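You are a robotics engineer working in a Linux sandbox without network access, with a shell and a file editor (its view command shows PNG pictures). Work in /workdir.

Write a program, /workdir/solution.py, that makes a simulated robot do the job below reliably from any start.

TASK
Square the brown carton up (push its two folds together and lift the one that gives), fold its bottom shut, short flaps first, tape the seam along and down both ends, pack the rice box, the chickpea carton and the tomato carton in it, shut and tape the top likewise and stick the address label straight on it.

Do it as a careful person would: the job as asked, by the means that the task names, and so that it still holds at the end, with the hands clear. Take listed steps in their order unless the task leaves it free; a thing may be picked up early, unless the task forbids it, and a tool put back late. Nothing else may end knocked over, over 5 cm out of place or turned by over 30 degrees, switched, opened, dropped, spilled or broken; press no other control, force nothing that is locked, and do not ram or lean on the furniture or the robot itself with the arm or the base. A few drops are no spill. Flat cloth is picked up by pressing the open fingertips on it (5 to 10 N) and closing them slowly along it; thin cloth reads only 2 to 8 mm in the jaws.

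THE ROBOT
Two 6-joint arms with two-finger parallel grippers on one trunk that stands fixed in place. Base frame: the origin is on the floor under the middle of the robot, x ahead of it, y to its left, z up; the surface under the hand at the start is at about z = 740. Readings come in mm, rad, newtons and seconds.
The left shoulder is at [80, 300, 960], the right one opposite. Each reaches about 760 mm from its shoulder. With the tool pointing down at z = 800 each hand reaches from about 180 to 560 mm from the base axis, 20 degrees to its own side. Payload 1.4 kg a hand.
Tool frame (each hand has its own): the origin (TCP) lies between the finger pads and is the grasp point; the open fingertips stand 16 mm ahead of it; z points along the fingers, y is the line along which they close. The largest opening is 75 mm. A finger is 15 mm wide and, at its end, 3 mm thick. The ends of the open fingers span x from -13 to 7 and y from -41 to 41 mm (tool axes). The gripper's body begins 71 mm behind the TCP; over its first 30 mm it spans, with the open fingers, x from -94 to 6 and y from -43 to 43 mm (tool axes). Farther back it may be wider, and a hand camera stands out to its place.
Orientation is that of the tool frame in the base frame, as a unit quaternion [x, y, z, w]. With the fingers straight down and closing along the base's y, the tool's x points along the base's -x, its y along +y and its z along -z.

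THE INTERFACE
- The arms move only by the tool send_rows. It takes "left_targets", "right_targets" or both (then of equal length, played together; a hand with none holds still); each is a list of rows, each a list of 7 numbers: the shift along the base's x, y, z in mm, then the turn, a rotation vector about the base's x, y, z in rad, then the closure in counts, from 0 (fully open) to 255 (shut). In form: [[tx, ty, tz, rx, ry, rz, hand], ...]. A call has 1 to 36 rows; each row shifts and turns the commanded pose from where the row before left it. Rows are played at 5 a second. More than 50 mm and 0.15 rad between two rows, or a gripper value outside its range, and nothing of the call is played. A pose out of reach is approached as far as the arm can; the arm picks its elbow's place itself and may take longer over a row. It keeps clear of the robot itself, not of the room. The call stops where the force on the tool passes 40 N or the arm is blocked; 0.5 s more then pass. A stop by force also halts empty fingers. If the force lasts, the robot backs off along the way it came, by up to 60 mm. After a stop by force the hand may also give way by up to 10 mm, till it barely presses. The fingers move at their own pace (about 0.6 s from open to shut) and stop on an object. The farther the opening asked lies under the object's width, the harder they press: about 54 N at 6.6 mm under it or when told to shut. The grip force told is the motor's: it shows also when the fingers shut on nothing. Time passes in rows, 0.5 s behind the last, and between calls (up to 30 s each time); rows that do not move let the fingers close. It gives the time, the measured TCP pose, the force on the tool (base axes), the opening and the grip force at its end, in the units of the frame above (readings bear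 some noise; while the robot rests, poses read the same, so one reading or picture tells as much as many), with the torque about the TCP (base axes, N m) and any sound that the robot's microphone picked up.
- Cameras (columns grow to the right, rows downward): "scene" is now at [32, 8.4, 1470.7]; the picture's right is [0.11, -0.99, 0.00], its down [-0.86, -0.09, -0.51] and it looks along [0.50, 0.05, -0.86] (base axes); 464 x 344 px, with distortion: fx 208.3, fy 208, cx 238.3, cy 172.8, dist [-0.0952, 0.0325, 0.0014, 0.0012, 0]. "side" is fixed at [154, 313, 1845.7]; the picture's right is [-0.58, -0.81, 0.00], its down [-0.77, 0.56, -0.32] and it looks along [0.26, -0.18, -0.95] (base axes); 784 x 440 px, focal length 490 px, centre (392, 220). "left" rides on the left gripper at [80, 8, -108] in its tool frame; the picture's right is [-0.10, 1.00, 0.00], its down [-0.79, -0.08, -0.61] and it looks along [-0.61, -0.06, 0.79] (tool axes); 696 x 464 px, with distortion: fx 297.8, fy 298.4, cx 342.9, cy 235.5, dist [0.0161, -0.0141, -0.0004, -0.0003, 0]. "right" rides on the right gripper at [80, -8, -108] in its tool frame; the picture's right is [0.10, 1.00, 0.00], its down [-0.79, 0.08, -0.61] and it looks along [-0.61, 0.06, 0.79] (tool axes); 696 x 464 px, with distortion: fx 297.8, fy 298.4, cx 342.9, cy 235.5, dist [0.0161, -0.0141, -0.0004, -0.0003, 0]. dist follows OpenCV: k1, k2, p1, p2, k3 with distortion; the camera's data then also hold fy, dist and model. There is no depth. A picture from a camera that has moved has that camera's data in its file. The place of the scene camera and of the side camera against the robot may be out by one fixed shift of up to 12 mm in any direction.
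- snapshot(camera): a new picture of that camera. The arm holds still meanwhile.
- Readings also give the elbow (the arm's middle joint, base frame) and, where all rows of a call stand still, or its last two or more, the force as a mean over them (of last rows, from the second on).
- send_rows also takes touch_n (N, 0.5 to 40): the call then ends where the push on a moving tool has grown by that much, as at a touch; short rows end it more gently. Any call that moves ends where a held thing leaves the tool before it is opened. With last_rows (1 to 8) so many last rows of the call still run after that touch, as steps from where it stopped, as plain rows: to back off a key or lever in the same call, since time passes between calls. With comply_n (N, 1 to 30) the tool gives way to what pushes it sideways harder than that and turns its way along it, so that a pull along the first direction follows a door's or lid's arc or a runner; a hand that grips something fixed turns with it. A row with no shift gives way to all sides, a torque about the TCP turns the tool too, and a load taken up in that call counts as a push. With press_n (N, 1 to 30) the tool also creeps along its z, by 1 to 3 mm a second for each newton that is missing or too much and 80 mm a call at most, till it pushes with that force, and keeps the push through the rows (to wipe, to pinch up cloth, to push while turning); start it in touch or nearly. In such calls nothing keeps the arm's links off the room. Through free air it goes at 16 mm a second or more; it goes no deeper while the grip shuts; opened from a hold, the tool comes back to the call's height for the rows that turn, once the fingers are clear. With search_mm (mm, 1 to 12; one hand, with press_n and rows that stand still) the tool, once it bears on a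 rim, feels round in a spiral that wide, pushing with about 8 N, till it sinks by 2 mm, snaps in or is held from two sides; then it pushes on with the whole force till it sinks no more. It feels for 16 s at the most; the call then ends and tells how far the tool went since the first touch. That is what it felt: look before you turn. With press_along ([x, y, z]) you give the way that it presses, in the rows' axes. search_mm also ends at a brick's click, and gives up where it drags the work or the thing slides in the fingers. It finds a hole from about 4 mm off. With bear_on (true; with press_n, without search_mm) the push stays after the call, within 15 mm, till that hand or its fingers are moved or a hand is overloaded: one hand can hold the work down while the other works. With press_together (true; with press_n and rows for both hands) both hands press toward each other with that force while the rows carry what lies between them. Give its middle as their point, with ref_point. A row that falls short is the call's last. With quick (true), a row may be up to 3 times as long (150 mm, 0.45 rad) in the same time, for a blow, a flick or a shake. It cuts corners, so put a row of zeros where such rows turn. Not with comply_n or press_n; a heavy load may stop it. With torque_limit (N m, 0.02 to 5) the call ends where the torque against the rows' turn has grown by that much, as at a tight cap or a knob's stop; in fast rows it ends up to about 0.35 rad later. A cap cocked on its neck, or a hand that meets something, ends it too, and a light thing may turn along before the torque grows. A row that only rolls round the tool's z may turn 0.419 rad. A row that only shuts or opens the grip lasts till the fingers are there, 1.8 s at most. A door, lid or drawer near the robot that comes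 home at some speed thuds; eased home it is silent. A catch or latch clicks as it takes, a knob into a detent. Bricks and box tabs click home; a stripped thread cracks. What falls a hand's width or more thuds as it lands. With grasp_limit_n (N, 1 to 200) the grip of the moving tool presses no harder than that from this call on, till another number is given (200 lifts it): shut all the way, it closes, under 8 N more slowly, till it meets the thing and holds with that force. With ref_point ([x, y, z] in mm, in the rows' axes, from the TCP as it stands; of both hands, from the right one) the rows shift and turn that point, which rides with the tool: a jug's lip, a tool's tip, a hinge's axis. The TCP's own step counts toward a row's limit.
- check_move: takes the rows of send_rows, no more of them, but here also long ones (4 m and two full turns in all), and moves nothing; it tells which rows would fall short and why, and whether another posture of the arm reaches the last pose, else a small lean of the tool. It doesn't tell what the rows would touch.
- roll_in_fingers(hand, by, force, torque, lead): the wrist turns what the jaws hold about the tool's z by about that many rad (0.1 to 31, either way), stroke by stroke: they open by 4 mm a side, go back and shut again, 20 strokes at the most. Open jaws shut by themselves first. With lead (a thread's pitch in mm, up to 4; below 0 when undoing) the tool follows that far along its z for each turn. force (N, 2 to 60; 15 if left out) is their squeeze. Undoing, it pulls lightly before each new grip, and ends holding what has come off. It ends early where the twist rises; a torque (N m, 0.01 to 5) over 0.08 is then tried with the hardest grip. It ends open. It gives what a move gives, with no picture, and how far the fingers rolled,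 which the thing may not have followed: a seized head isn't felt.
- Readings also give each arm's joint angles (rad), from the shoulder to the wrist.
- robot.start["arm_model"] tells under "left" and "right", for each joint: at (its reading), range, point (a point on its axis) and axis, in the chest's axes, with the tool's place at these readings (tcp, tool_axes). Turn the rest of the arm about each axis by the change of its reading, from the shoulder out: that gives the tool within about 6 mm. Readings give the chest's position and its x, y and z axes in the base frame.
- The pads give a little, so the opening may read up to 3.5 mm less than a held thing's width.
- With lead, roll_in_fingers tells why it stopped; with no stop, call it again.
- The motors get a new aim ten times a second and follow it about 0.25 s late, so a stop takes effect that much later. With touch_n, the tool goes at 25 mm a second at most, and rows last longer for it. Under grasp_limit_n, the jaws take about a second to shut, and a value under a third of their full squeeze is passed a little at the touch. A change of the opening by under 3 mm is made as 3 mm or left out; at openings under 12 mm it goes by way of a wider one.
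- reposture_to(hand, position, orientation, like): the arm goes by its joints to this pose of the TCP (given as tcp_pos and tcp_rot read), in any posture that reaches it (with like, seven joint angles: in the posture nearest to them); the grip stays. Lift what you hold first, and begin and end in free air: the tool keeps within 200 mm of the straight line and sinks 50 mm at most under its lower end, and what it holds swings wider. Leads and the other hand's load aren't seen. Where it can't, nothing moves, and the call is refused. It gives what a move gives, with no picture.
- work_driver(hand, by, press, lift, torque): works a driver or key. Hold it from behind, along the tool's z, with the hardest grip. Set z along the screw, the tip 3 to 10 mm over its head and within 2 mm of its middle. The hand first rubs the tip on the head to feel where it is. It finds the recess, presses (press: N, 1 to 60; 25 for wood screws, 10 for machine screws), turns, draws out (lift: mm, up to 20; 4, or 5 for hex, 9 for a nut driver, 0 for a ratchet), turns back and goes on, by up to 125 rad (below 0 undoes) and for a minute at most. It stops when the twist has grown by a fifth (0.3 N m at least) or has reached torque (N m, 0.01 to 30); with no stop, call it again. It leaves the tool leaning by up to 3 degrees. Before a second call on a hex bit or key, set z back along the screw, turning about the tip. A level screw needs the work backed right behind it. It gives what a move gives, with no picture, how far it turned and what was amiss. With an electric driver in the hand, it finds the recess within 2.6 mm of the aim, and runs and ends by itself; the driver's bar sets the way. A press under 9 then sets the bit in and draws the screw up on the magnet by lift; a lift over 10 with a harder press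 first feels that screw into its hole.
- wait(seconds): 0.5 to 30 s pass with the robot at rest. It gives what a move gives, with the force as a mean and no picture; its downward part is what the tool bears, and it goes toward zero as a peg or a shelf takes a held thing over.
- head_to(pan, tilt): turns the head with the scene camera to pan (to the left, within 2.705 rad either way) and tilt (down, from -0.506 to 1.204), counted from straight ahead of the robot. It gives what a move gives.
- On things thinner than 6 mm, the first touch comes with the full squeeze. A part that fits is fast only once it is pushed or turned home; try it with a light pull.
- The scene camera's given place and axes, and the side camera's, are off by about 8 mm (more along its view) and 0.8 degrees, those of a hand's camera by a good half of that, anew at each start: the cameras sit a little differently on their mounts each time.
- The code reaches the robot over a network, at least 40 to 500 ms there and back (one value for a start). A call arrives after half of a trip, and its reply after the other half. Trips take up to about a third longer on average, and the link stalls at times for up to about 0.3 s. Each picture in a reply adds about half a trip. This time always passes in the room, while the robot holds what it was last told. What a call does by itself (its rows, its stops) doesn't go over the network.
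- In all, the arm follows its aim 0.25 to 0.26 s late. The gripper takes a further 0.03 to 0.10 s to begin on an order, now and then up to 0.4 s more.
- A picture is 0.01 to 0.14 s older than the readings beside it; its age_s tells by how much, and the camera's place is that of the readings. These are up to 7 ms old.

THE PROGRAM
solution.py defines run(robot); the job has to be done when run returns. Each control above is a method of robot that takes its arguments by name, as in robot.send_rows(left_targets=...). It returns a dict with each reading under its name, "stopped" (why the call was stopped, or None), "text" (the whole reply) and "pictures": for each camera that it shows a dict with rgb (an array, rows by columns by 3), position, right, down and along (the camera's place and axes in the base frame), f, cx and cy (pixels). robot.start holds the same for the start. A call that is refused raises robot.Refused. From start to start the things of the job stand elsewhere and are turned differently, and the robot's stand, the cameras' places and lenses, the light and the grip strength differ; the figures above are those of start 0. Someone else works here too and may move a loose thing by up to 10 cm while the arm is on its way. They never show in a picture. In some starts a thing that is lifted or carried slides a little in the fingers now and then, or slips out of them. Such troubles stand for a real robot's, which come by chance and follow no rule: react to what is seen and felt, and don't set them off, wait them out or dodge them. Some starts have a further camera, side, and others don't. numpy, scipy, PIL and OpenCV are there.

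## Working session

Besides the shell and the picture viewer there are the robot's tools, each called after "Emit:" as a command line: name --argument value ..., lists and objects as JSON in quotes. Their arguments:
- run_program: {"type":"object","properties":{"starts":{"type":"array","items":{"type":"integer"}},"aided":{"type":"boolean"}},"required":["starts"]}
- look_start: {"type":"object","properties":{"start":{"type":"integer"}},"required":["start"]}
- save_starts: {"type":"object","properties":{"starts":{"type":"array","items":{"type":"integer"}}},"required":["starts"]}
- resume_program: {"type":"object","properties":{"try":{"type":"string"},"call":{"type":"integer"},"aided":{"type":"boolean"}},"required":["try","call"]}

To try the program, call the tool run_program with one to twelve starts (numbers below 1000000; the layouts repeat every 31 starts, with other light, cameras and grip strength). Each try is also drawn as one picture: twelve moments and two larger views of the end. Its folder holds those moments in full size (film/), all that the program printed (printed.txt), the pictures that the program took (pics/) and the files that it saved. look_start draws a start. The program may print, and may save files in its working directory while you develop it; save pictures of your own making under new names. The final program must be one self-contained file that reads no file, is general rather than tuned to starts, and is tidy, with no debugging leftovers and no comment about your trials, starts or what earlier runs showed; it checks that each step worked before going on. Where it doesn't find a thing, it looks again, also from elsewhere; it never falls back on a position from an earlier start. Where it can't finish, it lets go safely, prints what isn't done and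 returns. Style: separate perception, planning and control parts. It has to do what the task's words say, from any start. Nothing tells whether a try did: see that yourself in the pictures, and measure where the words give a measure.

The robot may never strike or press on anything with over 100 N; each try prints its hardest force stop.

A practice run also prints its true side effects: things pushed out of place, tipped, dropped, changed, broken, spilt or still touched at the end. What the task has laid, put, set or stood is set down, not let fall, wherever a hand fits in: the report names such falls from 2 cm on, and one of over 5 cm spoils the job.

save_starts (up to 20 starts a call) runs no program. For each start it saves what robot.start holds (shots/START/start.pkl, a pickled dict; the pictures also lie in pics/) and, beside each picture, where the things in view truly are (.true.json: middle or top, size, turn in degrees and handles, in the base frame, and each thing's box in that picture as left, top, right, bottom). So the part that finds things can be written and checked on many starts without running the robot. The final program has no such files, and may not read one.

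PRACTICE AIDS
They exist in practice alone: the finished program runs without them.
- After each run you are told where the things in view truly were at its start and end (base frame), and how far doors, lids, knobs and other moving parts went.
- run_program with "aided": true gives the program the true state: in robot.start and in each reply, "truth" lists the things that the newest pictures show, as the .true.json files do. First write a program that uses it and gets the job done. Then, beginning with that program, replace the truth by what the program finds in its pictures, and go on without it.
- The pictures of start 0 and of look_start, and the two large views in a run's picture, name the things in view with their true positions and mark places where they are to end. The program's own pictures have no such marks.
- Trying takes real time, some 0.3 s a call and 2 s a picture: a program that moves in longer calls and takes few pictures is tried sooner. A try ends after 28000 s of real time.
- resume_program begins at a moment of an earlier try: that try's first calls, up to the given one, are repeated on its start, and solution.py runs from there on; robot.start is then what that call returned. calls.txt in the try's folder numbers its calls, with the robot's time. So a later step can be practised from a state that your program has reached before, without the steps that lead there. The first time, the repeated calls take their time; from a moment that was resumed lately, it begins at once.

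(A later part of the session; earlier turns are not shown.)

```bash
cd /workdir && cat src/15_plans.py src/20_control.py
```

```text
# ---------------------------------------------------------------- planning: grasps, places and paths

def best(candidates, score, what):
    """The candidate with the highest score, which has to be above zero."""
    top, choice = max(((score(c), c) for c in candidates), key=lambda pair: pair[0])
    print('    best', what, round(top, 2), choice if len(str(choice)) < 60 else '')  # DEV
    if top <= 0:
        raise Failure("no way to " + what)
    return choice


def fitness(hand, poses, opening, boxes, held=NOTHING):
    """1 for poses well within reach and clear of the boxes, 0 or less for those that are not."""
    margin = reach(hand, poses) / 0.2
    if margin <= 0:
        return margin
    return min(1.0, margin, clearance(spheres_at(hand, poses, opening, held), boxes) / 25)


def grasp_from_above(point, flipped, lean):
    """A tool pose in a lying thing's frame that closes across the thing's y."""
    R = turn(EY, -lean) @ frame(-EZ, EY)
    return np.array(point, float), turn(EZ, 180) @ R if flipped else R


def gun_grasps():
    return [grasp_from_above((-80, -17, -3), False, lean) for lean in (10, 20, 30)]


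TAPING_GRASP = grasp_from_above((-45, -17, -5), True, 0)


def item_grasps(name):
    return [grasp_from_above((0, 0, ITEMS[name][2] / 2 - 12), flipped, lean)
            for lean in (5, 15, 25, 35) for flipped in (False, True)]


def grasp_fitness(hand, room, name, pose, grasp, lift=60):
    tool = compose(pose, grasp)
    return fitness(hand, [tool, raised(tool, lift)], 75, room.boxes(name, "table", "carton"))


def between(start, goal, k):
    """The carton on its way from one rest to another."""
    return start.but(xy=start.centre + (goal.centre - start.centre) * k, psi=start.psi + (goal.psi - start.psi) * k,
                     tip=start.tip + (goal.tip - start.tip) * k)


def leaning(hand, point, lean):
    """A tool orientation that points down, leaning away from the arm's shoulder."""
    return turn(EZ, heading(point - ARM[hand].base)) @ turn(EY, -lean) @ frame(-EZ, EY)


class Dragging:
    """Two fingertips pressed on the flat carton slide it over the table."""

    def __init__(self, room, goal):
        self.way = [between(room.carton, goal, k) for k in np.linspace(0, 1, 6)]
        boxes, self.paths = room.boxes("table", "carton"), {}
        for hand, spots in (("left", (70, 95)), ("right", (-240, -265))):
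            def path(choice):
                points = [c.point(choice[0], -choice[1], TABLE + 12) for c in self.way]
                return [tool_at(leaning(hand, p, choice[2]), p) for p in points]

            self.paths[hand] = path(best(itertools.product(spots, (0, 20, 35), (5, 12, 20)), lambda c: fitness(
                hand, path(c) + [raised(path(c)[0], 50)], 0, boxes) - c[2] / 200, "reach the flat carton"))


class Squaring:
    """Fingertip paths that raise the flat carton: the left tip at the fold that stays down, the right at the other."""
    OUTSIDE, BEYOND = 28.0, 133.0

    def __init__(self, room, carton):
        self.carton = carton
        self.left, self.ahead = carton.left, carton.ahead
        boxes = room.boxes(GUN, "table", "carton", *ITEMS)

        def score(hand, **choice):
            vars(self).update(choice)
            return fitness(hand, self.sweep(hand), 0, boxes)

        self.lean = best((15, 20, 8), lambda c: score("left", lean=c), "reach the left fold")
        self.swing = best(range(0, 60, 5), lambda c: score("right", swing=c), "reach the right fold")

    def tool(self, hand, tilt):
        R = turn(self.ahead, -SIDE[hand] * tilt)
        R = R @ turn(self.left, -self.lean) if hand == "left" else turn(EZ, -self.swing) @ R
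        return R @ frame(-EZ, self.left)

    def spoke(self, angle):
        """The direction of the end walls when the carton is open by that angle."""
        return EZ * np.sin(np.radians(angle)) - self.left * np.cos(np.radians(angle))

    def fold(self, hand, angle):
        low = self.carton.point(Carton.LENGTH / 2, 0, TABLE)
        if hand == "left":
            return low
        return low - self.left * Carton.LENGTH + self.spoke(angle) * Carton.WIDTH + EZ * Carton.BOARD

    def at(self, hand, angle):
        tilts = (36, 36, 45, 45) if hand == "left" else (45, 55, 55, 45)
        return tool_at(self.tool(hand, np.interp(angle, (0, 30, 90, 120), tilts)), self.fold(hand, angle))

    def outside(self, hand):
        """Where a fingertip comes down to the table."""
        point = self.fold(hand, 0) + self.left * SIDE[hand] * self.OUTSIDE
        return tool_at(self.at(hand, 0)[1], vec(point[0], point[1], TABLE))

    def sweep(self, hand):
        return [raised(self.outside(hand), 60), self.outside(hand)] + \
               [self.at(hand, a) for a in (0, 30, 60, 90) + (() if hand == "left" else (self.BEYOND,))]


def parking(room, name, keep_clear, side, grasps, also=None):
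    """The place nearest to where a thing is that is clear of some spheres, and the grasp to take it there."""
    now = room.poses[name]
    others = [b for n, pose in room.poses.items() if n != name for b in (part.moved(pose) for part in room.parts(n))]
    grasps = [g for g in grasps if grasp_fitness(side, room, name, now, g) > 0.3]
    places = [(vec(x, SIDE[side] * y, now[0][2]), turn(EZ, yaw)) for x in range(280, 660, 20) for y in range(240, 740, 20)
              for yaw in range(-180, 180, 15)]
    places.sort(key=lambda p: np.linalg.norm(p[0] - now[0]) + 30 * np.linalg.norm(p[1] - now[1]))
    for place in places:
        parts = [part.moved(place) for part in room.parts(name)]
        if parts[len(parts) // 2].corners()[:, 0].min() < room.edge + 10:
            continue
        if also is not None and reach(side, [compose(place, also)]) < 0.15:
            continue
        if clearance(keep_clear, parts) < 25 or clearance(room.spheres(name, place), others) < 35:
            continue
        if also is not None and grasp_fitness(side, room, name, place, also) < 0.7:
            continue
        for grasp in grasps:
            if grasp_fitness(side, room, name, place, grasp) > 0.7:
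                return place, grasp
    return None


class Tipping:
    """The open carton is clamped between the open fingertips of both hands, which keeps it square, and stood bottom up."""
    OPENING, SPLAY, OUTSIDE, LIFT = 50.0, 16.0, 26.0, 14.0

    def __init__(self, room, goal):
        self.start, self.goal = room.carton, goal
        self.way = [raised(between(self.start, goal, k).pose, self.LIFT) for k in np.linspace(0, 1, 19)]
        boxes, self.tools = room.boxes("carton", "table", *ITEMS), {}

        def score(hand, choice):
            pitch, bulge, self.offset = choice
            back = turn(EX, pitch) @ EZ
            self.tools[hand] = frame_zx(-SIDE[hand] * EX + back * np.tan(np.radians(self.SPLAY)), back * bulge)
            return fitness(hand, self.sweep(hand), self.OPENING, boxes) - self.offset / 400

        choice = best(itertools.product(range(85, 125, 5), (-1, 1), (0, 20, 40)), lambda c: score("left", c), "clamp the carton")
        for hand in HANDS:
            score(hand, choice)

    def at(self, hand, pose, outside=0.0):
        point = EX * SIDE[hand] * (Carton.LENGTH / 2 + Carton.BOARD + outside) + EZ * self.offset
        return compose(pose, tool_at(self.tools[hand], point))

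    def sweep(self, hand):
        return [self.at(hand, pose) for pose in self.way[::3]] + \
               [self.at(hand, end.pose, self.OUTSIDE) for end in (self.start, self.goal)]


def along_seam(hand, carton, tilt, lean):
    """A tool that comes from its own end of the carton, tilted from upright, with the camera outward."""
    outward = carton.left * SIDE[hand]
    return turn(carton.left, -lean) @ frame_zx(-EZ - outward * np.tan(np.radians(tilt)), outward)


def short_flap_path(hand, carton, end):
    """A closed fingertip folds a short flap in, up to the end angle."""
    outward, poses = carton.left * SIDE[hand], []
    hinge = carton.point(SIDE[hand] * Carton.LENGTH / 2, 0, carton.rim - 2 * Carton.BOARD)
    for angle in np.linspace(-22, end, 12):
        point = hinge + 62 * (EZ * np.cos(np.radians(angle)) - outward * np.sin(np.radians(angle)))
        poses.append(tool_at(along_seam(hand, carton, np.interp(angle, (40, 100, 145), (60, 40, 22)), 10), point))
    return poses


def long_flap_path(hand, carton, away, lean):
    """A closed fingertip folds the far (away = 1) or the near (away = -1) long flap shut."""
    outward, poses = carton.ahead * away, []
    hinge = carton.point(SIDE[hand] * 32, away * Carton.WIDTH / 2, carton.rim - Carton.BOARD)
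    for angle in np.linspace(-28, 90, 9):
        point = hinge + 58 * (EZ * np.cos(np.radians(angle)) - outward * np.sin(np.radians(angle)))
        poses.append(tool_at(along_seam(hand, carton, 55, lean), point))
    return poses


class Shifting:
    """The braced carton is held between the two closed fingertips, which roll to turn it over."""
    OUTSIDE = 28.0

    def __init__(self, room, goal):
        self.start, self.goal = room.carton, goal
        self.high = 0.0

    def at(self, hand, k, lift=0.0, outside=0.0):
        c = between(self.start, self.goal, k)
        point = c.point(SIDE[hand] * (Carton.LENGTH / 2 + Carton.BOARD + outside), 0, c.centre[2] + lift + 10)
        R = turn(c.left, -30) @ frame(-EZ - c.left * SIDE[hand] * np.tan(np.radians(50)), c.left)
        return tool_at(R, point)


def gun_at(carton, along, height, nose):
    """The gun's pose with its roller over the seam; nose is the angle by which it points back from straight down."""
    u = -EZ * np.cos(np.radians(nose)) - carton.left * np.sin(np.radians(nose))
    R = np.column_stack([u, np.cross(-carton.ahead, u), -carton.ahead])
    return tool_at(R, carton.point(along, 0, carton.rim + height), ROLLER)


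REST = {h: (vec(230, SIDE[h] * 520, 990), turn(EZ, SIDE[h] * 50) @ frame(vec(0.3, 0, -1), EY)) for h in HANDS}


# ---------------------------------------------------------------- control

class Hands:
    """Plays paths on both arms. A waypoint is a pose, with a list of (force, tool point) if the tool is to push."""

    def __init__(self, robot, room):
        self.robot, self.room = robot, room
        self.read = robot.start
        self.aim = {h: self.pose(h) for h in HANDS}
        self.goal = dict(self.aim)
        self.closure = {h: 0 for h in HANDS}
        self.weight = {h: [] for h in HANDS}
        self.held = {h: NOTHING for h in HANDS}

    def pose(self, hand):
        return (np.array(self.read[hand + "_tcp_pos"], float),
                Rot.from_quat(self.read[hand + "_tcp_rot"]).as_matrix())

    def tip(self, hand):
        return compose(self.pose(hand), (TIP, np.eye(3)))[0]

    def force(self, hand):
        return np.array(self.read[hand + "_ft_force"], float)

    def opening(self, hand):
        return float(self.read[hand + "_opening"])

    def set_opening(self, hand, mm):
        """The opening that the next rows of this hand ask for."""
        self.closure[hand] = int(np.clip(round(255 * (1 - mm / 75.0)), 0, 255))

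    def command(self, hand, waypoint):
        return ARM[hand].pushing(*waypoint[:2], self.weight[hand] + (waypoint[2] if len(waypoint) > 2 else []))

    def rows(self, paths, speed, spin):
        """Rows for each hand; the hands pass their waypoints together."""
        rows = {h: [] for h in paths}
        at = {h: self.aim[h] for h in paths}
        for k in range(max(len(p) for p in paths.values())):
            steps = {}
            for h, path in paths.items():
                p, R = self.command(h, path[min(k, len(path) - 1)])
                steps[h] = np.concatenate([p - at[h][0], rotvec(R @ at[h][1].T)])
                at[h] = p, R
            n = max(max(np.linalg.norm(s[:3]) / min(speed / 5, 48), np.linalg.norm(s[3:]) / min(spin / 5, 0.145))
                    for s in steps.values())
            n = max(1, int(np.ceil(n - 1e-6)))
            for h, s in steps.items():
                rows[h] += [s / n] * n
        return rows

    def send(self, rows, **options):
        """One call of the robot. True if all rows were played."""
        self.read = self.robot.send_rows(**options, **{
            h + "_targets": [[float(x) for x in row] + [self.closure[h]] for row in r] for h, r in rows.items()})
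        ended = bool(self.read["stopped"]) or "out of reach" in self.read["text"]
        for h, r in rows.items():
            if ended or "press_n" in options:
                self.aim[h] = self.goal[h] = self.pose(h)
            else:
                for row in r:
                    self.aim[h] = self.aim[h][0] + row[:3], Rot.from_rotvec(row[3:]).as_matrix() @ self.aim[h][1]
        self.trace(rows)  # DEV
        return not ended

    def play(self, paths, speed=200.0, spin=0.7, rest=0, **options):
        """Moves the hands through their waypoints. True if they went all the way."""
        rows = {h: r + [np.zeros(6)] * rest for h, r in self.rows(paths, speed, spin).items()}
        self.goal.update({h: path[-1][:2] for h, path in paths.items()})
        return all(self.send({h: r[first:first + 36] for h, r in rows.items()}, **options)
                   for first in range(0, len(next(iter(rows.values()))), 36))

    def go(self, hand, *waypoints, **options):
        return self.play({hand: list(waypoints)}, **options)

    def shift(self, hand, d, **options):
        return self.go(hand, (self.goal[hand][0] + d, self.goal[hand][1]), **options)

    def grip(self, hand, mm, rest=3, **options):
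        """Opens or shuts the fingers where they are; gives the opening."""
        self.set_opening(hand, mm)
        self.send({hand: [np.zeros(6)] * (rest + 1)}, **options)
        return self.opening(hand)

    def settle(self, *hands):
        """In free air: lets the next rows make up what the tool lies off its goal."""
        for h in hands:
            self.aim[h] = self.command(h, self.pose(h))

    def spheres(self, hand):
        return spheres_at(hand, [self.pose(hand)], self.opening(hand), self.held[hand])[0]

    def move(self, hand, pose, *without):
        """Takes a hand to a pose on a path that is clear of the room, but for the named things."""
        other = HANDS[hand == "left"]
        opening = max(self.opening(hand), 75 * (1 - self.closure[hand] / 255))
        for _ in range(2):
            q = route(hand, ARM[hand].joints(self.pose(hand)), ARM[hand].joints(pose), opening, self.held[hand],
                      self.room.boxes(*without), self.spheres(other))
            if q is None:
                raise Failure("no free way for the %s hand" % hand)
            through = self.play({hand: thinned(list(zip(*ARM[hand].place(q[:-1]))) + [pose])}, speed=240.0)
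            self.settle(hand)
            if through or np.linalg.norm(self.pose(hand)[0] - pose[0]) < 12:
                self.goal[hand] = pose
                return
        raise Failure("the %s hand was held up on its way" % hand)

    def picture(self, camera):
        reply = self.robot.snapshot(camera=camera)
        self.seen(camera, reply)  # DEV
        return reply["pictures"][camera]


def thinned(poses):
    """Leaves out poses that are less than a row apart."""
    kept = [poses[0]]
    for pose, after in zip(poses[1:], poses[2:]):
        if np.linalg.norm(after[0] - kept[-1][0]) > 46 or np.linalg.norm(rotvec(after[1] @ kept[-1][1].T)) > 0.135:
            kept.append(pose)
    return kept + poses[1:][-1:]
```

```bash
cd /workdir && cat src/30_job.py dev.py e.py mk.sh lg.sh show.py
```

```text
# ---------------------------------------------------------------- the job

class Job:
    def __init__(self, robot):
        self.room = Room()
        self.hands = Hands(robot, self.room)
        self.eyes = Eyes(self.hands, self.room)
        self.holding = {}

    # ---- things in one hand

    def pick(self, hand, name, grasp, width=75):
        H, room = self.hands, self.room
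        H.set_opening(hand, width)
        H.move(hand, raised(compose(room.poses[name], grasp), 75))
        self.eyes.find(name)
        tool = compose(room.poses[name], grasp)
        H.go(hand, raised(tool, 50), tool, speed=120)
        if H.grip(hand, 0, rest=4, grasp_limit_n=200 if name == GUN else 20) < 15:
            raise Failure("the %s is not in the fingers" % name)
        local = compose(inverse(tool), room.poses.pop(name))
        self.holding[hand] = name, grasp
        H.held[hand] = room.spheres(name, local)
        H.weight[hand] = [(EZ * GUN_WEIGHT, local[0] + local[1] @ GUN_MASS_CENTRE)] if name == GUN else [(EZ * 2.5, local[0])]
        H.go(hand, raised(tool, 70), speed=120)

    def put(self, hand, place, width=75):
        H = self.hands
        name, grasp = self.holding[hand]
        tool = compose(place, grasp)
        H.move(hand, raised(tool, 65))
        H.go(hand, raised(tool, 12), speed=120)
        H.go(hand, raised(tool, -12), touch_n=4)
        H.weight[hand], H.held[hand] = [], NOTHING
        H.set_opening(hand, width)
        H.go(hand, H.pose(hand), rest=3)
        self.room.poses[name] = place
        del self.holding[hand]
        H.go(hand, raised(tool, 75), speed=150)
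        H.settle(hand)

    def make_room(self, place):
        room = self.room
        squaring = Squaring(room, place)
        was, room.carton = room.carton, place.but(flat=False)
        tipping = Tipping(room, place.but(flat=False, tip=90))
        room.carton = was
        lane = [between(was, place, k).box for k in (0, 0.5, 1)]
        for hand, names in (("left", ("chickpea carton", "rice box")), ("right", ("tomato carton", GUN))):
            keep = np.vstack([spheres_at(hand, squaring.sweep(hand) + tipping.sweep(hand), 30).reshape(-1, 4)] + [b.spheres() for b in lane])
            for name in names:
                if name == GUN:
                    spot = parking(room, name, keep, hand, gun_grasps(), TAPING_GRASP)
                elif clearance(keep, [room.parts(name)[0].moved(room.poses[name])]) < 15:
                    spot = parking(room, name, keep, hand, item_grasps(name))
                else:
                    continue
                print('park', name, spot[0][0], heading(spot[0][1][:, 0]))  # DEV
                self.pick(hand, name, spot[1])
                self.put(hand, spot[0])

    # ---- the carton

    def touch_down(self, hand, pose):
        """Brings a fingertip down on what lies at that pose; gives how much higher its readings are there."""
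        H = self.hands
        H.go(hand, raised(pose, 20), speed=120, rest=1)
        H.settle(hand)
        H.go(hand, raised(pose, -22), touch_n=4)
        return H.pose(hand)[0][2] - pose[0][2]

    def drag(self, goal):
        H = self.hands
        plan = Dragging(self.room, goal)
        for h in HANDS:
            H.set_opening(h, 0)
            H.move(h, raised(plan.paths[h][0], 50))
        level = {h: self.touch_down(h, plan.paths[h][0]) for h in HANDS}
        print('   level', level)  # DEV
        H.play({h: [raised(pose, level[h]) + ([(-EZ * 6, TIP)],) for pose in plan.paths[h]] for h in HANDS}, speed=60, rest=1)
        H.play({h: [raised(plan.paths[h][-1], 60)] for h in HANDS}, speed=120)
        H.settle(*HANDS)
        self.room.carton = goal

    def square(self, spacer=5.0):
        H, plan = self.hands, Squaring(self.room, self.room.carton)
        left = plan.left
        for h in HANDS:
            H.set_opening(h, 0 if h == "left" else spacer)
            H.move(h, raised(plan.outside(h), 60))
        self.touch_down("left", plan.outside("left"))
        level = self.touch_down("right", plan.outside("right"))
        H.go("right", raised(plan.outside("right"), level + 2.5))
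        H.shift("right", left * (2 * plan.OUTSIDE + 30), touch_n=4)
        drift = {h: H.tip(h) - plan.fold(h, 0) for h in HANDS}
        print('   drift', drift, level, 'span', np.linalg.norm(H.tip('left') - H.tip('right')))  # DEV

        def step(angle, force, down=1.5):
            line = unit(plan.fold("left", angle) - plan.fold("right", angle))
            pushes = {"left": -line * vec(1, 1, 0) * force - EZ * down, "right": line * force}
            return {h: (plan.at(h, angle)[0] + drift[h] - EZ * (min(angle, 6) if h == "right" else 0),
                        plan.at(h, angle)[1], [(pushes[h], TIP)]) for h in HANDS}

        def run(*steps, **options):
            H.play({h: [s[h] for s in steps] for h in HANDS}, **options)
            span = np.linalg.norm(H.tip("left") - H.tip("right"))
            print('   span %.1f' % span, H.tip('left') - compose(H.goal['left'], (TIP, np.eye(3)))[0], H.tip('right') - compose(H.goal['right'], (TIP, np.eye(3)))[0])  # DEV
            return span

        for angle, force in ((3, 6), (8, 10), (13, 14), (18, 19)):
            run(step(angle, force), speed=40, rest=1)
        lw = carton_state(H).get('brown carton left wall', {}).get('now', 0)  # DEV
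        if lw < 6 and 'dry' not in os.getcwd(): raise Failure('flat')  # DEV
        run(step(20, 6), step(30, 5), step(45, 5), speed=70)
        run(*[step(a, 4) for a in (60, 75, 90)], speed=70)
        if carton_state(H).get('brown carton left wall', {}).get('now', 90) < 60 and 'dry' not in os.getcwd(): raise Failure('fell')  # DEV

        def arc(angle, force, back=0.0):
            p, R = plan.at("right", angle)
            return p + drift["right"] + plan.spoke(angle) * back, R, [(-(plan.spoke(angle) + EZ) / 2 * force, TIP)]

        H.go("right", arc(90, 7), speed=30)
        carton_state(H)  # DEV
        H.go("left", raised(H.pose("left"), 8), (H.pose("left")[0] + left * 40 + EZ * 60, H.pose("left")[1]), speed=120)
        self.room.carton = self.room.carton.but(xy=self.room.carton.centre + drift["left"], flat=False)
        H.move("left", REST["left"])
        carton_state(H)  # DEV
        H.go("right", arc(100, 7), arc(110, 6), arc(120, 5), arc(plan.BEYOND, 4), speed=60, rest=2)
        carton_state(H)  # DEV
        H.go("right", arc(120, 4), arc(110, 4), arc(100, 3), arc(97, 0, 15), speed=60)
        H.shift("right", EZ * 30 - left * 60, speed=100)
        H.settle("right")
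        carton_state(H)  # DEV

    def tip_up(self, goal, force=10.0):
        H = self.hands
        plan = Tipping(self.room, goal)
        start = plan.start.pose
        for h in HANDS:
            H.set_opening(h, plan.OPENING)
            H.move(h, plan.at(h, start, plan.OUTSIDE + 12))
        H.play({h: [plan.at(h, start, 12)] for h in HANDS}, speed=60)
        H.play({h: [plan.at(h, start, -20)] for h in HANDS}, touch_n=5)
        gap = (np.linalg.norm(H.tip("left") - H.tip("right")) - Carton.LENGTH) / 2 - Carton.BOARD
        flaps(H); print('   gap', gap)  # DEV

        def held(poses):
            return {h: [plan.at(h, pose, gap) + ([(-SIDE[h] * force * pose[1][:, 0], TIP)],) for pose in poses] for h in HANDS}

        H.play(held([start]), speed=15)
        H.play(held([raised(start, 6)] + plan.way + [raised(goal.pose, 6)]), speed=70, spin=0.45)
        flaps(H)  # DEV
        H.play(held([raised(goal.pose, -3)]), speed=20, rest=1)
        flaps(H)  # DEV
        H.play({h: [plan.at(h, goal.pose, 4), plan.at(h, goal.pose, plan.OUTSIDE + 12)] for h in HANDS}, speed=40)
        H.settle(*HANDS)
        self.room.carton = goal
        flaps(H)  # DEV

    def both(self, paths, **options):
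        """Takes the closed fingertips to the start of their paths and along them."""
        H = self.hands
        for h in HANDS:
            H.set_opening(h, 0)
            H.move(h, paths[h][0])
        H.play(paths, **options)

    def fold_short(self, end):
        H, c = self.hands, self.room.carton
        paths = {h: short_flap_path(h, c, end) for h in HANDS}
        self.both(paths, speed=80, rest=2)
        flaps(H)  # DEV
        H.play({h: paths[h][-3:3:-2] + [raised(paths[h][2], 50)] for h in HANDS}, speed=120)
        flaps(H)  # DEV

    def fold_long(self):
        H, c = self.hands, self.room.carton
        paths = {"left": long_flap_path("left", c, -1, 20), "right": long_flap_path("right", c, 1, 25)}
        self.both(paths, speed=70, rest=2)
        flaps(H)  # DEV
        H.play({h: [raised(paths[h][-1], 90)] for h in HANDS}, speed=120)
        flaps(H)  # DEV

    def shift(self, goal, force=8.0):
        H, plan = self.hands, Shifting(self.room, goal)
        self.both({h: [plan.at(h, 0, 0, plan.OUTSIDE + 12), plan.at(h, 0, 0, 12)] for h in HANDS}, speed=60)
        H.play({h: [plan.at(h, 0, 0, -20)] for h in HANDS}, touch_n=4)
        gap = (np.linalg.norm(H.tip("left") - H.tip("right")) - Carton.LENGTH) / 2 - Carton.BOARD
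        flaps(H); print('   gap', gap)  # DEV
        steps = [(0, 0), (0, 0), (0, 15), (0.5, 15), (1, 15), (1, -2)]
        H.play({h: [plan.at(h, k, lift, gap) + ([(-SIDE[h] * force * between(plan.start, goal, k).left, TIP)],)
                    for k, lift in steps] for h in HANDS}, speed=50, rest=1)
        flaps(H)  # DEV
        H.play({h: [plan.at(h, 1, 0, 4), plan.at(h, 1, 0, plan.OUTSIDE + 12)] for h in HANDS}, speed=40)
        H.settle(*HANDS)
        self.room.carton = goal
        flaps(H)  # DEV


# ---- development hooks
import pickle, os, sys
np.set_printoptions(precision=1, suppress=True, linewidth=200)
DEV = dict(n=0, truth={}, log=[])
_LOG = None
_print = print
def print(*a, **k):
    global _LOG
    if _LOG is None: _LOG = open('log.txt', 'w')
    _print(*a, **k, file=_LOG, flush=True)
def _trace(s, part):
    DEV['n'] += 1
    o = s.read
    extra = [l for l in o['text'].split('\n') if not l.startswith(('stops so far', 'clock', 'left_', 'right_', 'chest', 'head pan')) and 'joints allow' not in l]
    out = '%3d t%5.1f' % (DEV['n'], o['clock'])
    for h in part:
        p, R = s.pose(h)
        out += ' | %s %s e%s r%s F%s o%.1f' % (h[0], np.round(s.aim[h][0]).astype(int), p - s.aim[h][0], np.round(np.degrees(rotvec(R @ s.aim[h][1].T))).astype(int), np.round(s.force(h)).astype(int), s.opening(h))
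    print(out.replace('  ', ' ').replace('[ ', '['), _short(' ; '.join(extra))[:300])
    DEV['log'].append((DEV['n'], {k: v for k, v in o.items() if k not in ('pictures', 'text')}, dict(s.aim), dict(s.closure)))
    pickle.dump(DEV['log'], open('reads.pkl', 'wb'))
def _seen(s, camera, reply):
    DEV['n'] += 1
    for t in reply.get('truth', []) or []:
        DEV['truth'][t['name']] = t
    DEV['last_truth'] = {t['name']: t for t in reply.get('truth', []) or []}
    pic = reply['pictures'][camera]
    cv2.imwrite('p%03d_%s.jpg' % (DEV['n'], camera), pic['rgb'][:, :, ::-1] if camera in ('scene', 'side') else pic['rgb'][::-1, ::-1, ::-1], [1, 92])
    pickle.dump(dict(pic=pic, truth=DEV['last_truth'], read={k: v for k, v in s.read.items() if k not in ('pictures', 'text', 'arm_model')}), open('p%03d_%s.pkl' % (DEV['n'], camera), 'wb'))
    print('%3d picture %s' % (DEV['n'], camera))
Hands.trace = _trace
Hands.seen = _seen
def camR(along, right=(0, 1, 0)):
    return frame(along, right) @ frame([-0.61, 0, 0.79], [0, 1, 0]).T
def look(H, h, target, along, dist, right=(0, 1, 0)):
    R = camR(along, right); c = np.array(target) - unit(along) * dist
    p = c - R @ vec(80, 0, -108)
    if H.model[h].margin(p, R) < 0: print('UNREACH look', p, H.model[h].solve(p, R)[0]); return
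    H.go(h, p, R); return H.picture(h)
def carton_state(H, cam='side'):
    H.picture(cam)
    T = DEV['last_truth']
    s = ' '.join('%s=%d' % (''.join(w[0] for w in n.split()[2:]), t['now']) for n, t in sorted(T.items()) if 'now' in t)
    for n in ('brown carton inside',) + tuple(DEV.get('watch', ())):
        if n in T: s += ' | %s %s y%d t%s' % (n[-6:], np.array(T[n].get('centre', T[n].get('top'))).astype(int), T[n]['yaw'], T[n].get('tilt', ''))
    s += ' | ' + ' '.join(str(T[n]) for n in T if 'tape' in n and 'gun' not in n)
    print('    ', s)
    return T
def _short(t):
    import re
    t = re.sub(r'stopped in row (\d+) \((\w)\w+ hand\): the force on the tool changed by as much.*?tool got', r'TOUCH\1\2', t)
    t = t.replace(' (the readings are from after the stop); the commanded pose is now the measured one', '').replace('the force on the tool passed its limit at', 'FORCE')
    return t.replace(' hand out of reach, approached as far as the arm can', ' OUT').replace(' (1 is at the shoulder)', '')


def flaps(H):
    T=carton_state(H)
    print('       ',' '.join('%s%s%s'%(n[13:14],np.array(T[n]['centre']).astype(int),T[n].get('tilt','')) for n in ('brown carton','brown carton back wall','brown carton left wall','brown carton right wall') if n in T))
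    return T
class Eyes:
    def __init__(s,H,room): s.H,s.room=H,room
    def T(s):
        s.H.picture('side'); return DEV['truth']
    def survey(s):
        for t in s.H.robot.start['truth']: DEV['truth'][t['name']]=t
        for h in HANDS: s.H.move(h,REST[h])
        if 'dry' not in os.getcwd():
            s.H.picture('side')
            for pan in (0.55,-0.55,0):
                s.H.robot.head_to(pan=pan,tilt=1.0); DEV['n']+=1; s.H.picture('scene')
        T=DEV['truth']; room=s.room
        for n in list(ITEMS)+[GUN,FEEDER]: s.find(n,False)
        room.carton=Carton(T['brown carton']['centre'],T['brown carton']['yaw']+180,flat=True)
        room.edge=min(room.parts(n)[0].moved(room.poses[n]).corners()[:,0].min() for n in ITEMS)-20
    def find(s,n,look=True):
        T=s.T() if look and 'dry' not in os.getcwd() else DEV['truth']
        if look and 'dry' in os.getcwd(): return
        t=T[{GUN:'red tape gun',FEEDER:'address label'}.get(n,n)]; R=turn(EZ,t['yaw'])
        if n in ITEMS and n in s.room.poses and R[:,0]@s.room.poses[n][1][:,0]<0: R=turn(EZ,t['yaw']+180)
        s.room.poses[n]=(np.array(t['centre']),R)
def _find_carton(s):
    if 'dry' in os.getcwd(): return
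    T=carton_state(s.H); c=s.room.carton; A=DEV['truth']
    if c.flat:
        t=T.get('brown carton')
        if t: c=c.but(xy=t['centre'],psi=t['yaw']+180)
    else:
        P=[[np.array(T[n]['centre']) for n in pair] for pair in (('brown carton left wall','brown carton right wall'),('brown carton','brown carton back wall')) if all(n in T for n in pair)]
        if P: c=c.but(xy=(P[0][0]+P[0][1])/2)
        if 'brown carton' in T: c=c.but(psi=90+wrap(T['brown carton']['yaw']+90,180))
    print('   carton',c.centre,c.psi,'was',s.room.carton.centre,s.room.carton.psi); s.room.carton=c
Eyes.find_carton=_find_carton
def mark(J,label=''):
    H=J.hands
    st=dict(hands={k:v for k,v in vars(H).items() if k not in('robot','room','read')},poses=J.room.poses,edge=J.room.edge,carton=dict(xy=J.room.carton.centre,psi=J.room.carton.psi,tip=J.room.carton.tip,flat=J.room.carton.flat,shut=J.room.carton.shut),job={k:v for k,v in vars(J).items() if k not in('room','hands','eyes')},truth=DEV['truth'])
    pickle.dump(st,open('state%03d.pkl'%DEV['n'],'wb')); print('=== MARK',DEV['n'],label)
def resume(robot,run,call):
    import glob
    J=Job(robot); d=glob.glob('/workdir/runs/%s*'%run)[0]; st=pickle.load(open(d+'/state%03d.pkl'%call,'rb'))
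    vars(J.hands).update(st['hands']); J.room.poses=st['poses']; J.room.edge=st['edge']; J.room.carton=Carton(**st['carton']); vars(J).update(st['job']); DEV['truth']=st['truth']
    DEV['log']=[x for x in pickle.load(open(d+'/reads.pkl','rb')) if x[0]<=call]; DEV['n']=call
    return J
def look_pose(target,cam,right=None):
    along=unit(np.array(target,float)-cam); R=camR(along,np.cross(EZ,along) if right is None else right)
    return np.array(cam,float)-R@vec(80,0,-108),R
def run(robot):
    import traceback
    try: exp(robot)
    except Exception: print(traceback.format_exc()[-900:])
def exp(robot):
    J=Job(robot); H=J.hands; room=J.room
    J.eyes.survey()
    x0=472.0; print('edge',room.edge,x0)
    place=Carton((x0,0),90,flat=True)
    J.make_room(place); mark(J,'room')
    J.drag(place); J.eyes.find_carton(); mark(J,'dragged')
    J.square(); J.eyes.find_carton(); mark(J,'squared')
    J.tip_up(Carton((x0,0),90,tip=90)); J.eyes.find_carton(); mark(J,'tipped')
    J.fold_short(145); J.eyes.find_carton(); mark(J,'short')
    J.shift(Carton((x0,-70),104,tip=90)); J.eyes.find_carton(); mark(J,'shifted')
    J.fold_long(); J.eyes.find_carton(); mark(J,'long')
    H.picture('scene')
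#!/bin/bash
cd /workdir; cat src/*.py dev.py e.py > solution.py; python3 -m py_compile solution.py
#!/bin/bash
d=$(ls -d /workdir/runs/${1:-}* | tail -1); grep -v "picture" $d/log.txt | cut -c1-${2:-230}
import sys,glob,os,re
from tools_mont import *
# usage: show.py run cols scale pattern...
run=sys.argv[1]
d=sorted(glob.glob('/workdir/runs/*'),key=lambda s:s)[-1] if run=='last' else glob.glob('/workdir/runs/%s*'%run)[0]
cols=int(sys.argv[2]); sc=float(sys.argv[3]); fs=[]
for p in sys.argv[4:]:
    if p.isdigit(): fs+=sorted(glob.glob(d+'/p%03d_*.jpg'%int(p)))
    elif re.fullmatch(r'\d+-\d+',p):
        a,b=map(int,p.split('-')); fs+=[f for f in sorted(glob.glob(d+'/p*_*.jpg')) if a<=int(os.path.basename(f)[1:4])<=b]
    else: fs+=sorted(glob.glob(d+'/'+p))
mont(fs,'/workdir/v/a.png',cols,sc,[os.path.basename(f)[:-4] for f in fs]); print(d,len(fs))
```

```bash
cd /workdir && cat runs/031_start20/log.txt | sed -n '/MARK 38/,/MARK 8/p' | cut -c1-250 | head -75; tail -12 runs/031_start7/log.txt; ls runs/031_start20 runs/031_start20/film
```

```text
=== MARK 38 dragged
    best reach the left fold 1.0 15
    best reach the right fold 1.0 5
 39 t 64.3 | l [481 145 813] e[1.3 1.5 1.4] r[1 0 0] F[2 0 -1] o0.0 
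 40 t 67.4 | r [484 -341 811] e[0.8 1. 1.8] r[0 0 0] F[-2 2 0] o6.0 
 41 t 68.6 | l [481 145 773] e[0.1 0.3 1.2] r[0 0 0] F[0 0 1] o0.0 
 42 t 70.2 | l [480 144 760] e[0. 0. 0.] r[0 0 0] F[1 0 0] o0.0 TOUCH2l
 43 t 71.6 | r [484 -341 771] e[-0.7 0.8 0.6] r[0 0 0] F[1 -2 -2] o6.0 
 44 t 73.5 | r [483 -340 751] e[0. 0. 0.] r[0 0 0] F[1 -2 1] o6.0 TOUCH2r
 45 t 74.4 | r [484 -341 754] e[1.6 -0.5 0.1] r[0 0 0] F[-2 2 0] o6.0 
 46 t 77.6 | r [486 -292 753] e[0. 0. 0.] r[0 0 0] F[-1 1 1] o6.0 TOUCH3r
   drift {'left': array([-1.1, 27.6,  6.9]), 'right': array([ 1.7, 20.7, -2.3])} -0.013708498984783546 span 416.9502283047899
 47 t 79.0 | l [477 134 765] e[1.8 8.7 -5. ] r[2 0 1] F[0 5 0] o0.0 | r [484 -282 766] e[1.7 -8.9 -7.7] r[-3 -1 1] F[1 -5 0] o5.7 
   span 412.3 [-1.4 -1.9  0.3] [0.  2.4 0.3]
 48 t 80.4 | l [475 126 770] e[2.6 15.4 -9.3] r[5 0 1] F[-1 8 1] o0.0 | r [483 -274 782] e[1.3 -14. -13.5] r[-4 -2 1] F[1 -9 -1] o5.5 
   span 409.0 [-2.1 -3.   1.3] [-1.3  3.3 -0.9]
 49 t 81.8 | l [473 119 776] e[4.  22.1 -14.7] r[7 -1 2] F[0 12 1] o0.0 | r [483 -267 800] e[1. -16.6 -14.8] r[-5 -2 1] F[2 -12  2] o5.4 
   span 403.8 [-2.5 -4.   1.4] [-2.   5.7  1.7]
 50 t 83.2 | l [471 110 783] e[5.9 29.9 -21. ] r[9 -1 3] F[1 16 0] o0.0 | r [482 -258 818] e[1.1 -18.8 -16. ] r[-6 -2 1] F[1 -16  2] o5.5 
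   span 397.0 [-3.  -5.2  2.3] [-2.2  8.7  4.6]
 51 picture side
     bbf=0 btf=0 bw=160 fbf=0 ftf=0 lbf=0 ltf=0 lw=19 rbf=0 | inside [439  16 828] y-90 t | 
 52 t 85.8 | l [477 138 763] e[0.5 7.3 -3.6] r[2 0 0] F[-1 5 1] o0.0 | r [485 -240 867] e[-0.5 -3.8 -5.4] r[-1 0 0] F[2 -4 0] o5.9 
   span 380.8 [-2.4 -0.  -0.2] [-1.3  1.2 -3.3]
 53 t 88.6 | l [477 143 759] e[-0.3 4.3 -1.7] r[1 1 1] F[-2 5 5] o0.0 | r [485 -123 912] e[-2.3 3.2 7.4] r[3 1 0] F[2 -1 5] o6.3 
   span 293.3 [-3.   0.7 -0.7] [-3.   5.1  6. ]
 54 picture side
     bbf=0 btf=0 bw=90 fbf=0 ftf=0 lbf=0 ltf=0 lw=90 rbf=0 rtf=0 | inside [443  15 830] y-90 t | 
 55 t 89.9 | r [487 -133 904] e[-2.6 7.1 14.3] r[5 1 0] F[2 -2 8] o6.5 
 56 picture side
     bbf=0 btf=0 bw=91 fbf=0 ftf=0 lbf=0 ltf=0 lw=88 rbf=0 rtf=0 | inside [443  15 830] y-90 t | 
 57 t 91.5 | l [477 187 818] e[-0.6 -0.2 -1.8] r[0 0 0] F[0 0 -2] o0.0 
 58 t 94.7 | l [230 520 990] e[0.2 0.7 -0.5] r[0 0 0] F[1 1 1] o0.0 
 59 picture side
     bbf=0 btf=0 bw=92 fbf=0 ftf=0 lbf=0 ltf=0 lw=87 rbf=0 rtf=0 | inside [442  17 828] y-90 t | 
 60 t 98.4 | r [485 -14 867] e[-3.4 2.9 11. ] r[3 1 0] F[-1 -4 8] o6.3 
 61 picture side
     bbf=0 btf=-2 bw=45 fbf=0 ftf=0 ltf=5 lw=135 rbf=0 rtf=0 rw=135 | inside [442  -1 828] y-92 t | 
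 62 t101.6 | r [486 -102 935] e[-1.2 1.1 -1.2] r[0 0 0] F[-1 -1 0] o6.0 
 63 t103.0 | r [486 -162 965] e[-1.2 1.5 0.3] r[0 0 0] F[-2 0 0] o6.0 
 64 picture side
     bbf=0 btf=-1 bw=105 fbf=0 ftf=0 lbf=0 ltf=1 lw=74 rbf=0 rtf=0 | inside [442  -7 828] y-92 t | 
 65 picture side
     bbf=0 btf=-1 bw=105 fbf=0 ftf=0 lbf=0 ltf=1 lw=74 rbf=0 rtf=0 | inside [442  -7 828] y-92 t | 
   carton [486.  -31.  828.5] 88.0 was [482.9  15.6 828.5] 90.0
=== MARK 65 squared
    best clamp the carton 0.99 (110, -1, 0)
 66 t109.5 | l [489 146 830] e[-0.6 -0.3 1.4] r[0 0 0] F[-1 0 2] o49.7 
 67 t113.5 | r [477 -208 830] e[1.2 -1.3 -0.4] r[0 0 0] F[-1 -1 0] o49.7 
 68 t114.8 | l [488 120 830] e[-0. -1.1 -0.6] r[0 0 0] F[1 1 0] o49.7 | r [477 -182 830] e[-1.  0.6 1.1] r[0 0 0] F[-1 -1 1] o49.7 
 69 t116.2 | l [488 113 830] e[0. 0. 0.] r[0 0 0] F[0 0 0] o49.7 | r [478 -174 831] e[0. 0. 0.] r[0 0 0] F[0 0 1] o49.7 TOUCH1l
 70 picture side
     bbf=0 btf=-1 bw=96 fbf=0 ftf=0 lbf=0 ltf=1 lw=83 rbf=0 rtf=0 | inside [442 -22 828] y-92 t | 
        [487 -24 742]0 b[486 -43 914] l[490  89 828]
   gap 4.528269611709476
 71 t117.5 | l [484 107 830] e[0.6 2. -2. ] r[1 0 0] F[-1 3 0] o49.7 | r [475 -169 830] e[0.7 -1. -0.4] r[0 0 0] F[1 -2 1] o49.7 
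 72 t122.3 | l [471 139 886] e[3.7 -0.4 6.8] r[-2 0 0] F[-2 2 3] o49.7 | r [471 -139 886] e[-0.3 -0.8 -0. ] r[0 -1 0] F[-2 -3 1] o49.8 
 73 picture side
     bbf=0 btf=0 bw=91 fbf=1 ftf=0 lbf=0 ltf=1 lw=88 rbf=0 rtf=0 | inside [446   1 829] y-90 t | 
        [490   1 742]0 b[491  -3 916] l[491 121 829]
 74 t123.9 | l [471 139 877] e[2.6 -0.2 4.6] r[-1 0 0] F[0 1 2] o49.7 | r [471 -139 877] e[0.3 -1.1 2.5] r[0 0 0] F[-1 0 2] o49.7 
 75 picture side
     bbf=0 btf=0 bw=91 fbf=1 ftf=0 lbf=0 ltf=1 lw=88 rbf=0 rtf=0 | inside [446   1 828] y-90 t | 
        [491   1 742]0 b[491  -3 915] l[491 121 829]
 76 t126.0 | l [473 177 879] e[0.5 -1.1 -0. ] r[0 0 0] F[-1 -1 0] o49.7 | r [473 -177 879] e[0.  1. -0.4] r[0 0 0] F[-1 0 0] o49.7 
 77 picture side
     bbf=0 btf=0 bw=103 fbf=1 lbf=0 ltf=1 lw=76 rbf=0 rtf=0 | inside [446   1 828] y-90 t | 
        [491   1 742]0 b[490 -39 911] l[491 103 827]
 78 picture side
     bbf=0 btf=0 bw=103 fbf=1 lbf=0 ltf=1 lw=76 rbf=0 rtf=0 | inside [446   1 828] y-90 t | 
   carton [490.5 -19.  875.5] 90.0 was [472.    0.  875.5] 90
=== MARK 78 tipped
 79 t134.3 | l [484 149 977] e[-1.4 -0.2 -2.2] r[0 0 0] F[-1 -1 -2] o0.0 
 80 t135.3 | l [489 138 989] e[-1.7 0.3 -2.2] r[0 0 0] F[-2 0 -1] o0.0 
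 81 t143.5 | r [488 -216 947] e[-0.5 -0.8 -1.3] r[0 1 0] F[3 0 -1] o0.0 
  File "solution.py", line 1032, in exp
    J.make_room(place); mark(J,'room')
    ~~~~~~~~~~~^^^^^^^
  File "solution.py", line 762, in make_room
    squaring = Squaring(room, place)
  File "solution.py", line 461, in __init__
    self.lean = best((15, 20, 8), lambda c: score("left", lean=c), "reach the left fold")
                ~~~~^^^^^^^^^^^^^^^^^^^^^^^^^^^^^^^^^^^^^^^^^^^^^^^^^^^^^^^^^^^^^^^^^^^^^
  File "solution.py", line 387, in best
    raise Failure("no way to " + what)
<run_path>.Failure: no way to reach the left fold

runs/031_start20:
calls.txt
film
film.png
log.txt
p003_side.jpg
p003_side.pkl
p005_scene.jpg
p005_scene.pkl
p007_scene.jpg
p007_scene.pkl
p009_scene.jpg
p009_scene.pkl
p011_side.jpg
p011_side.pkl
p021_side.jpg
p021_side.pkl
p038_side.jpg
p038_side.pkl
p051_side.jpg
p051_side.pkl
p054_side.jpg
p054_side.pkl
p056_side.jpg
p056_side.pkl
p059_side.jpg
p059_side.pkl
p061_side.jpg
p061_side.pkl
p064_side.jpg
p064_side.pkl
p065_side.jpg
p065_side.pkl
p070_side.jpg
p070_side.pkl
p073_side.jpg
p073_side.pkl
p075_side.jpg
p075_side.pkl
p077_side.jpg
p077_side.pkl
p078_side.jpg
p078_side.pkl
p084_side.jpg
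p084_side.pkl
p086_side.jpg
p086_side.pkl
p087_side.jpg
p087_side.pkl
p092_side.jpg
p092_side.pkl
p094_side.jpg
p094_side.pkl
p096_side.jpg
p096_side.pkl
p097_side.jpg
p097_side.pkl
p101_side.jpg
p101_side.pkl
p103_side.jpg
p103_side.pkl
p104_side.jpg
p104_side.pkl
p105_scene.jpg
p105_scene.pkl
pics
printed.txt
reads.pkl
solution.py
state029.pkl
state038.pkl
state065.pkl
state078.pkl
state087.pkl
state097.pkl
state104.pkl

runs/031_start20/film:
00_0s.png
01_9s.png
02_17s.png
03_35s.png
04_52s.png
05_70s.png
06_83s.png
07_102s.png
08_122s.png
09_152s.png
10_172s.png
11_188s.png
```

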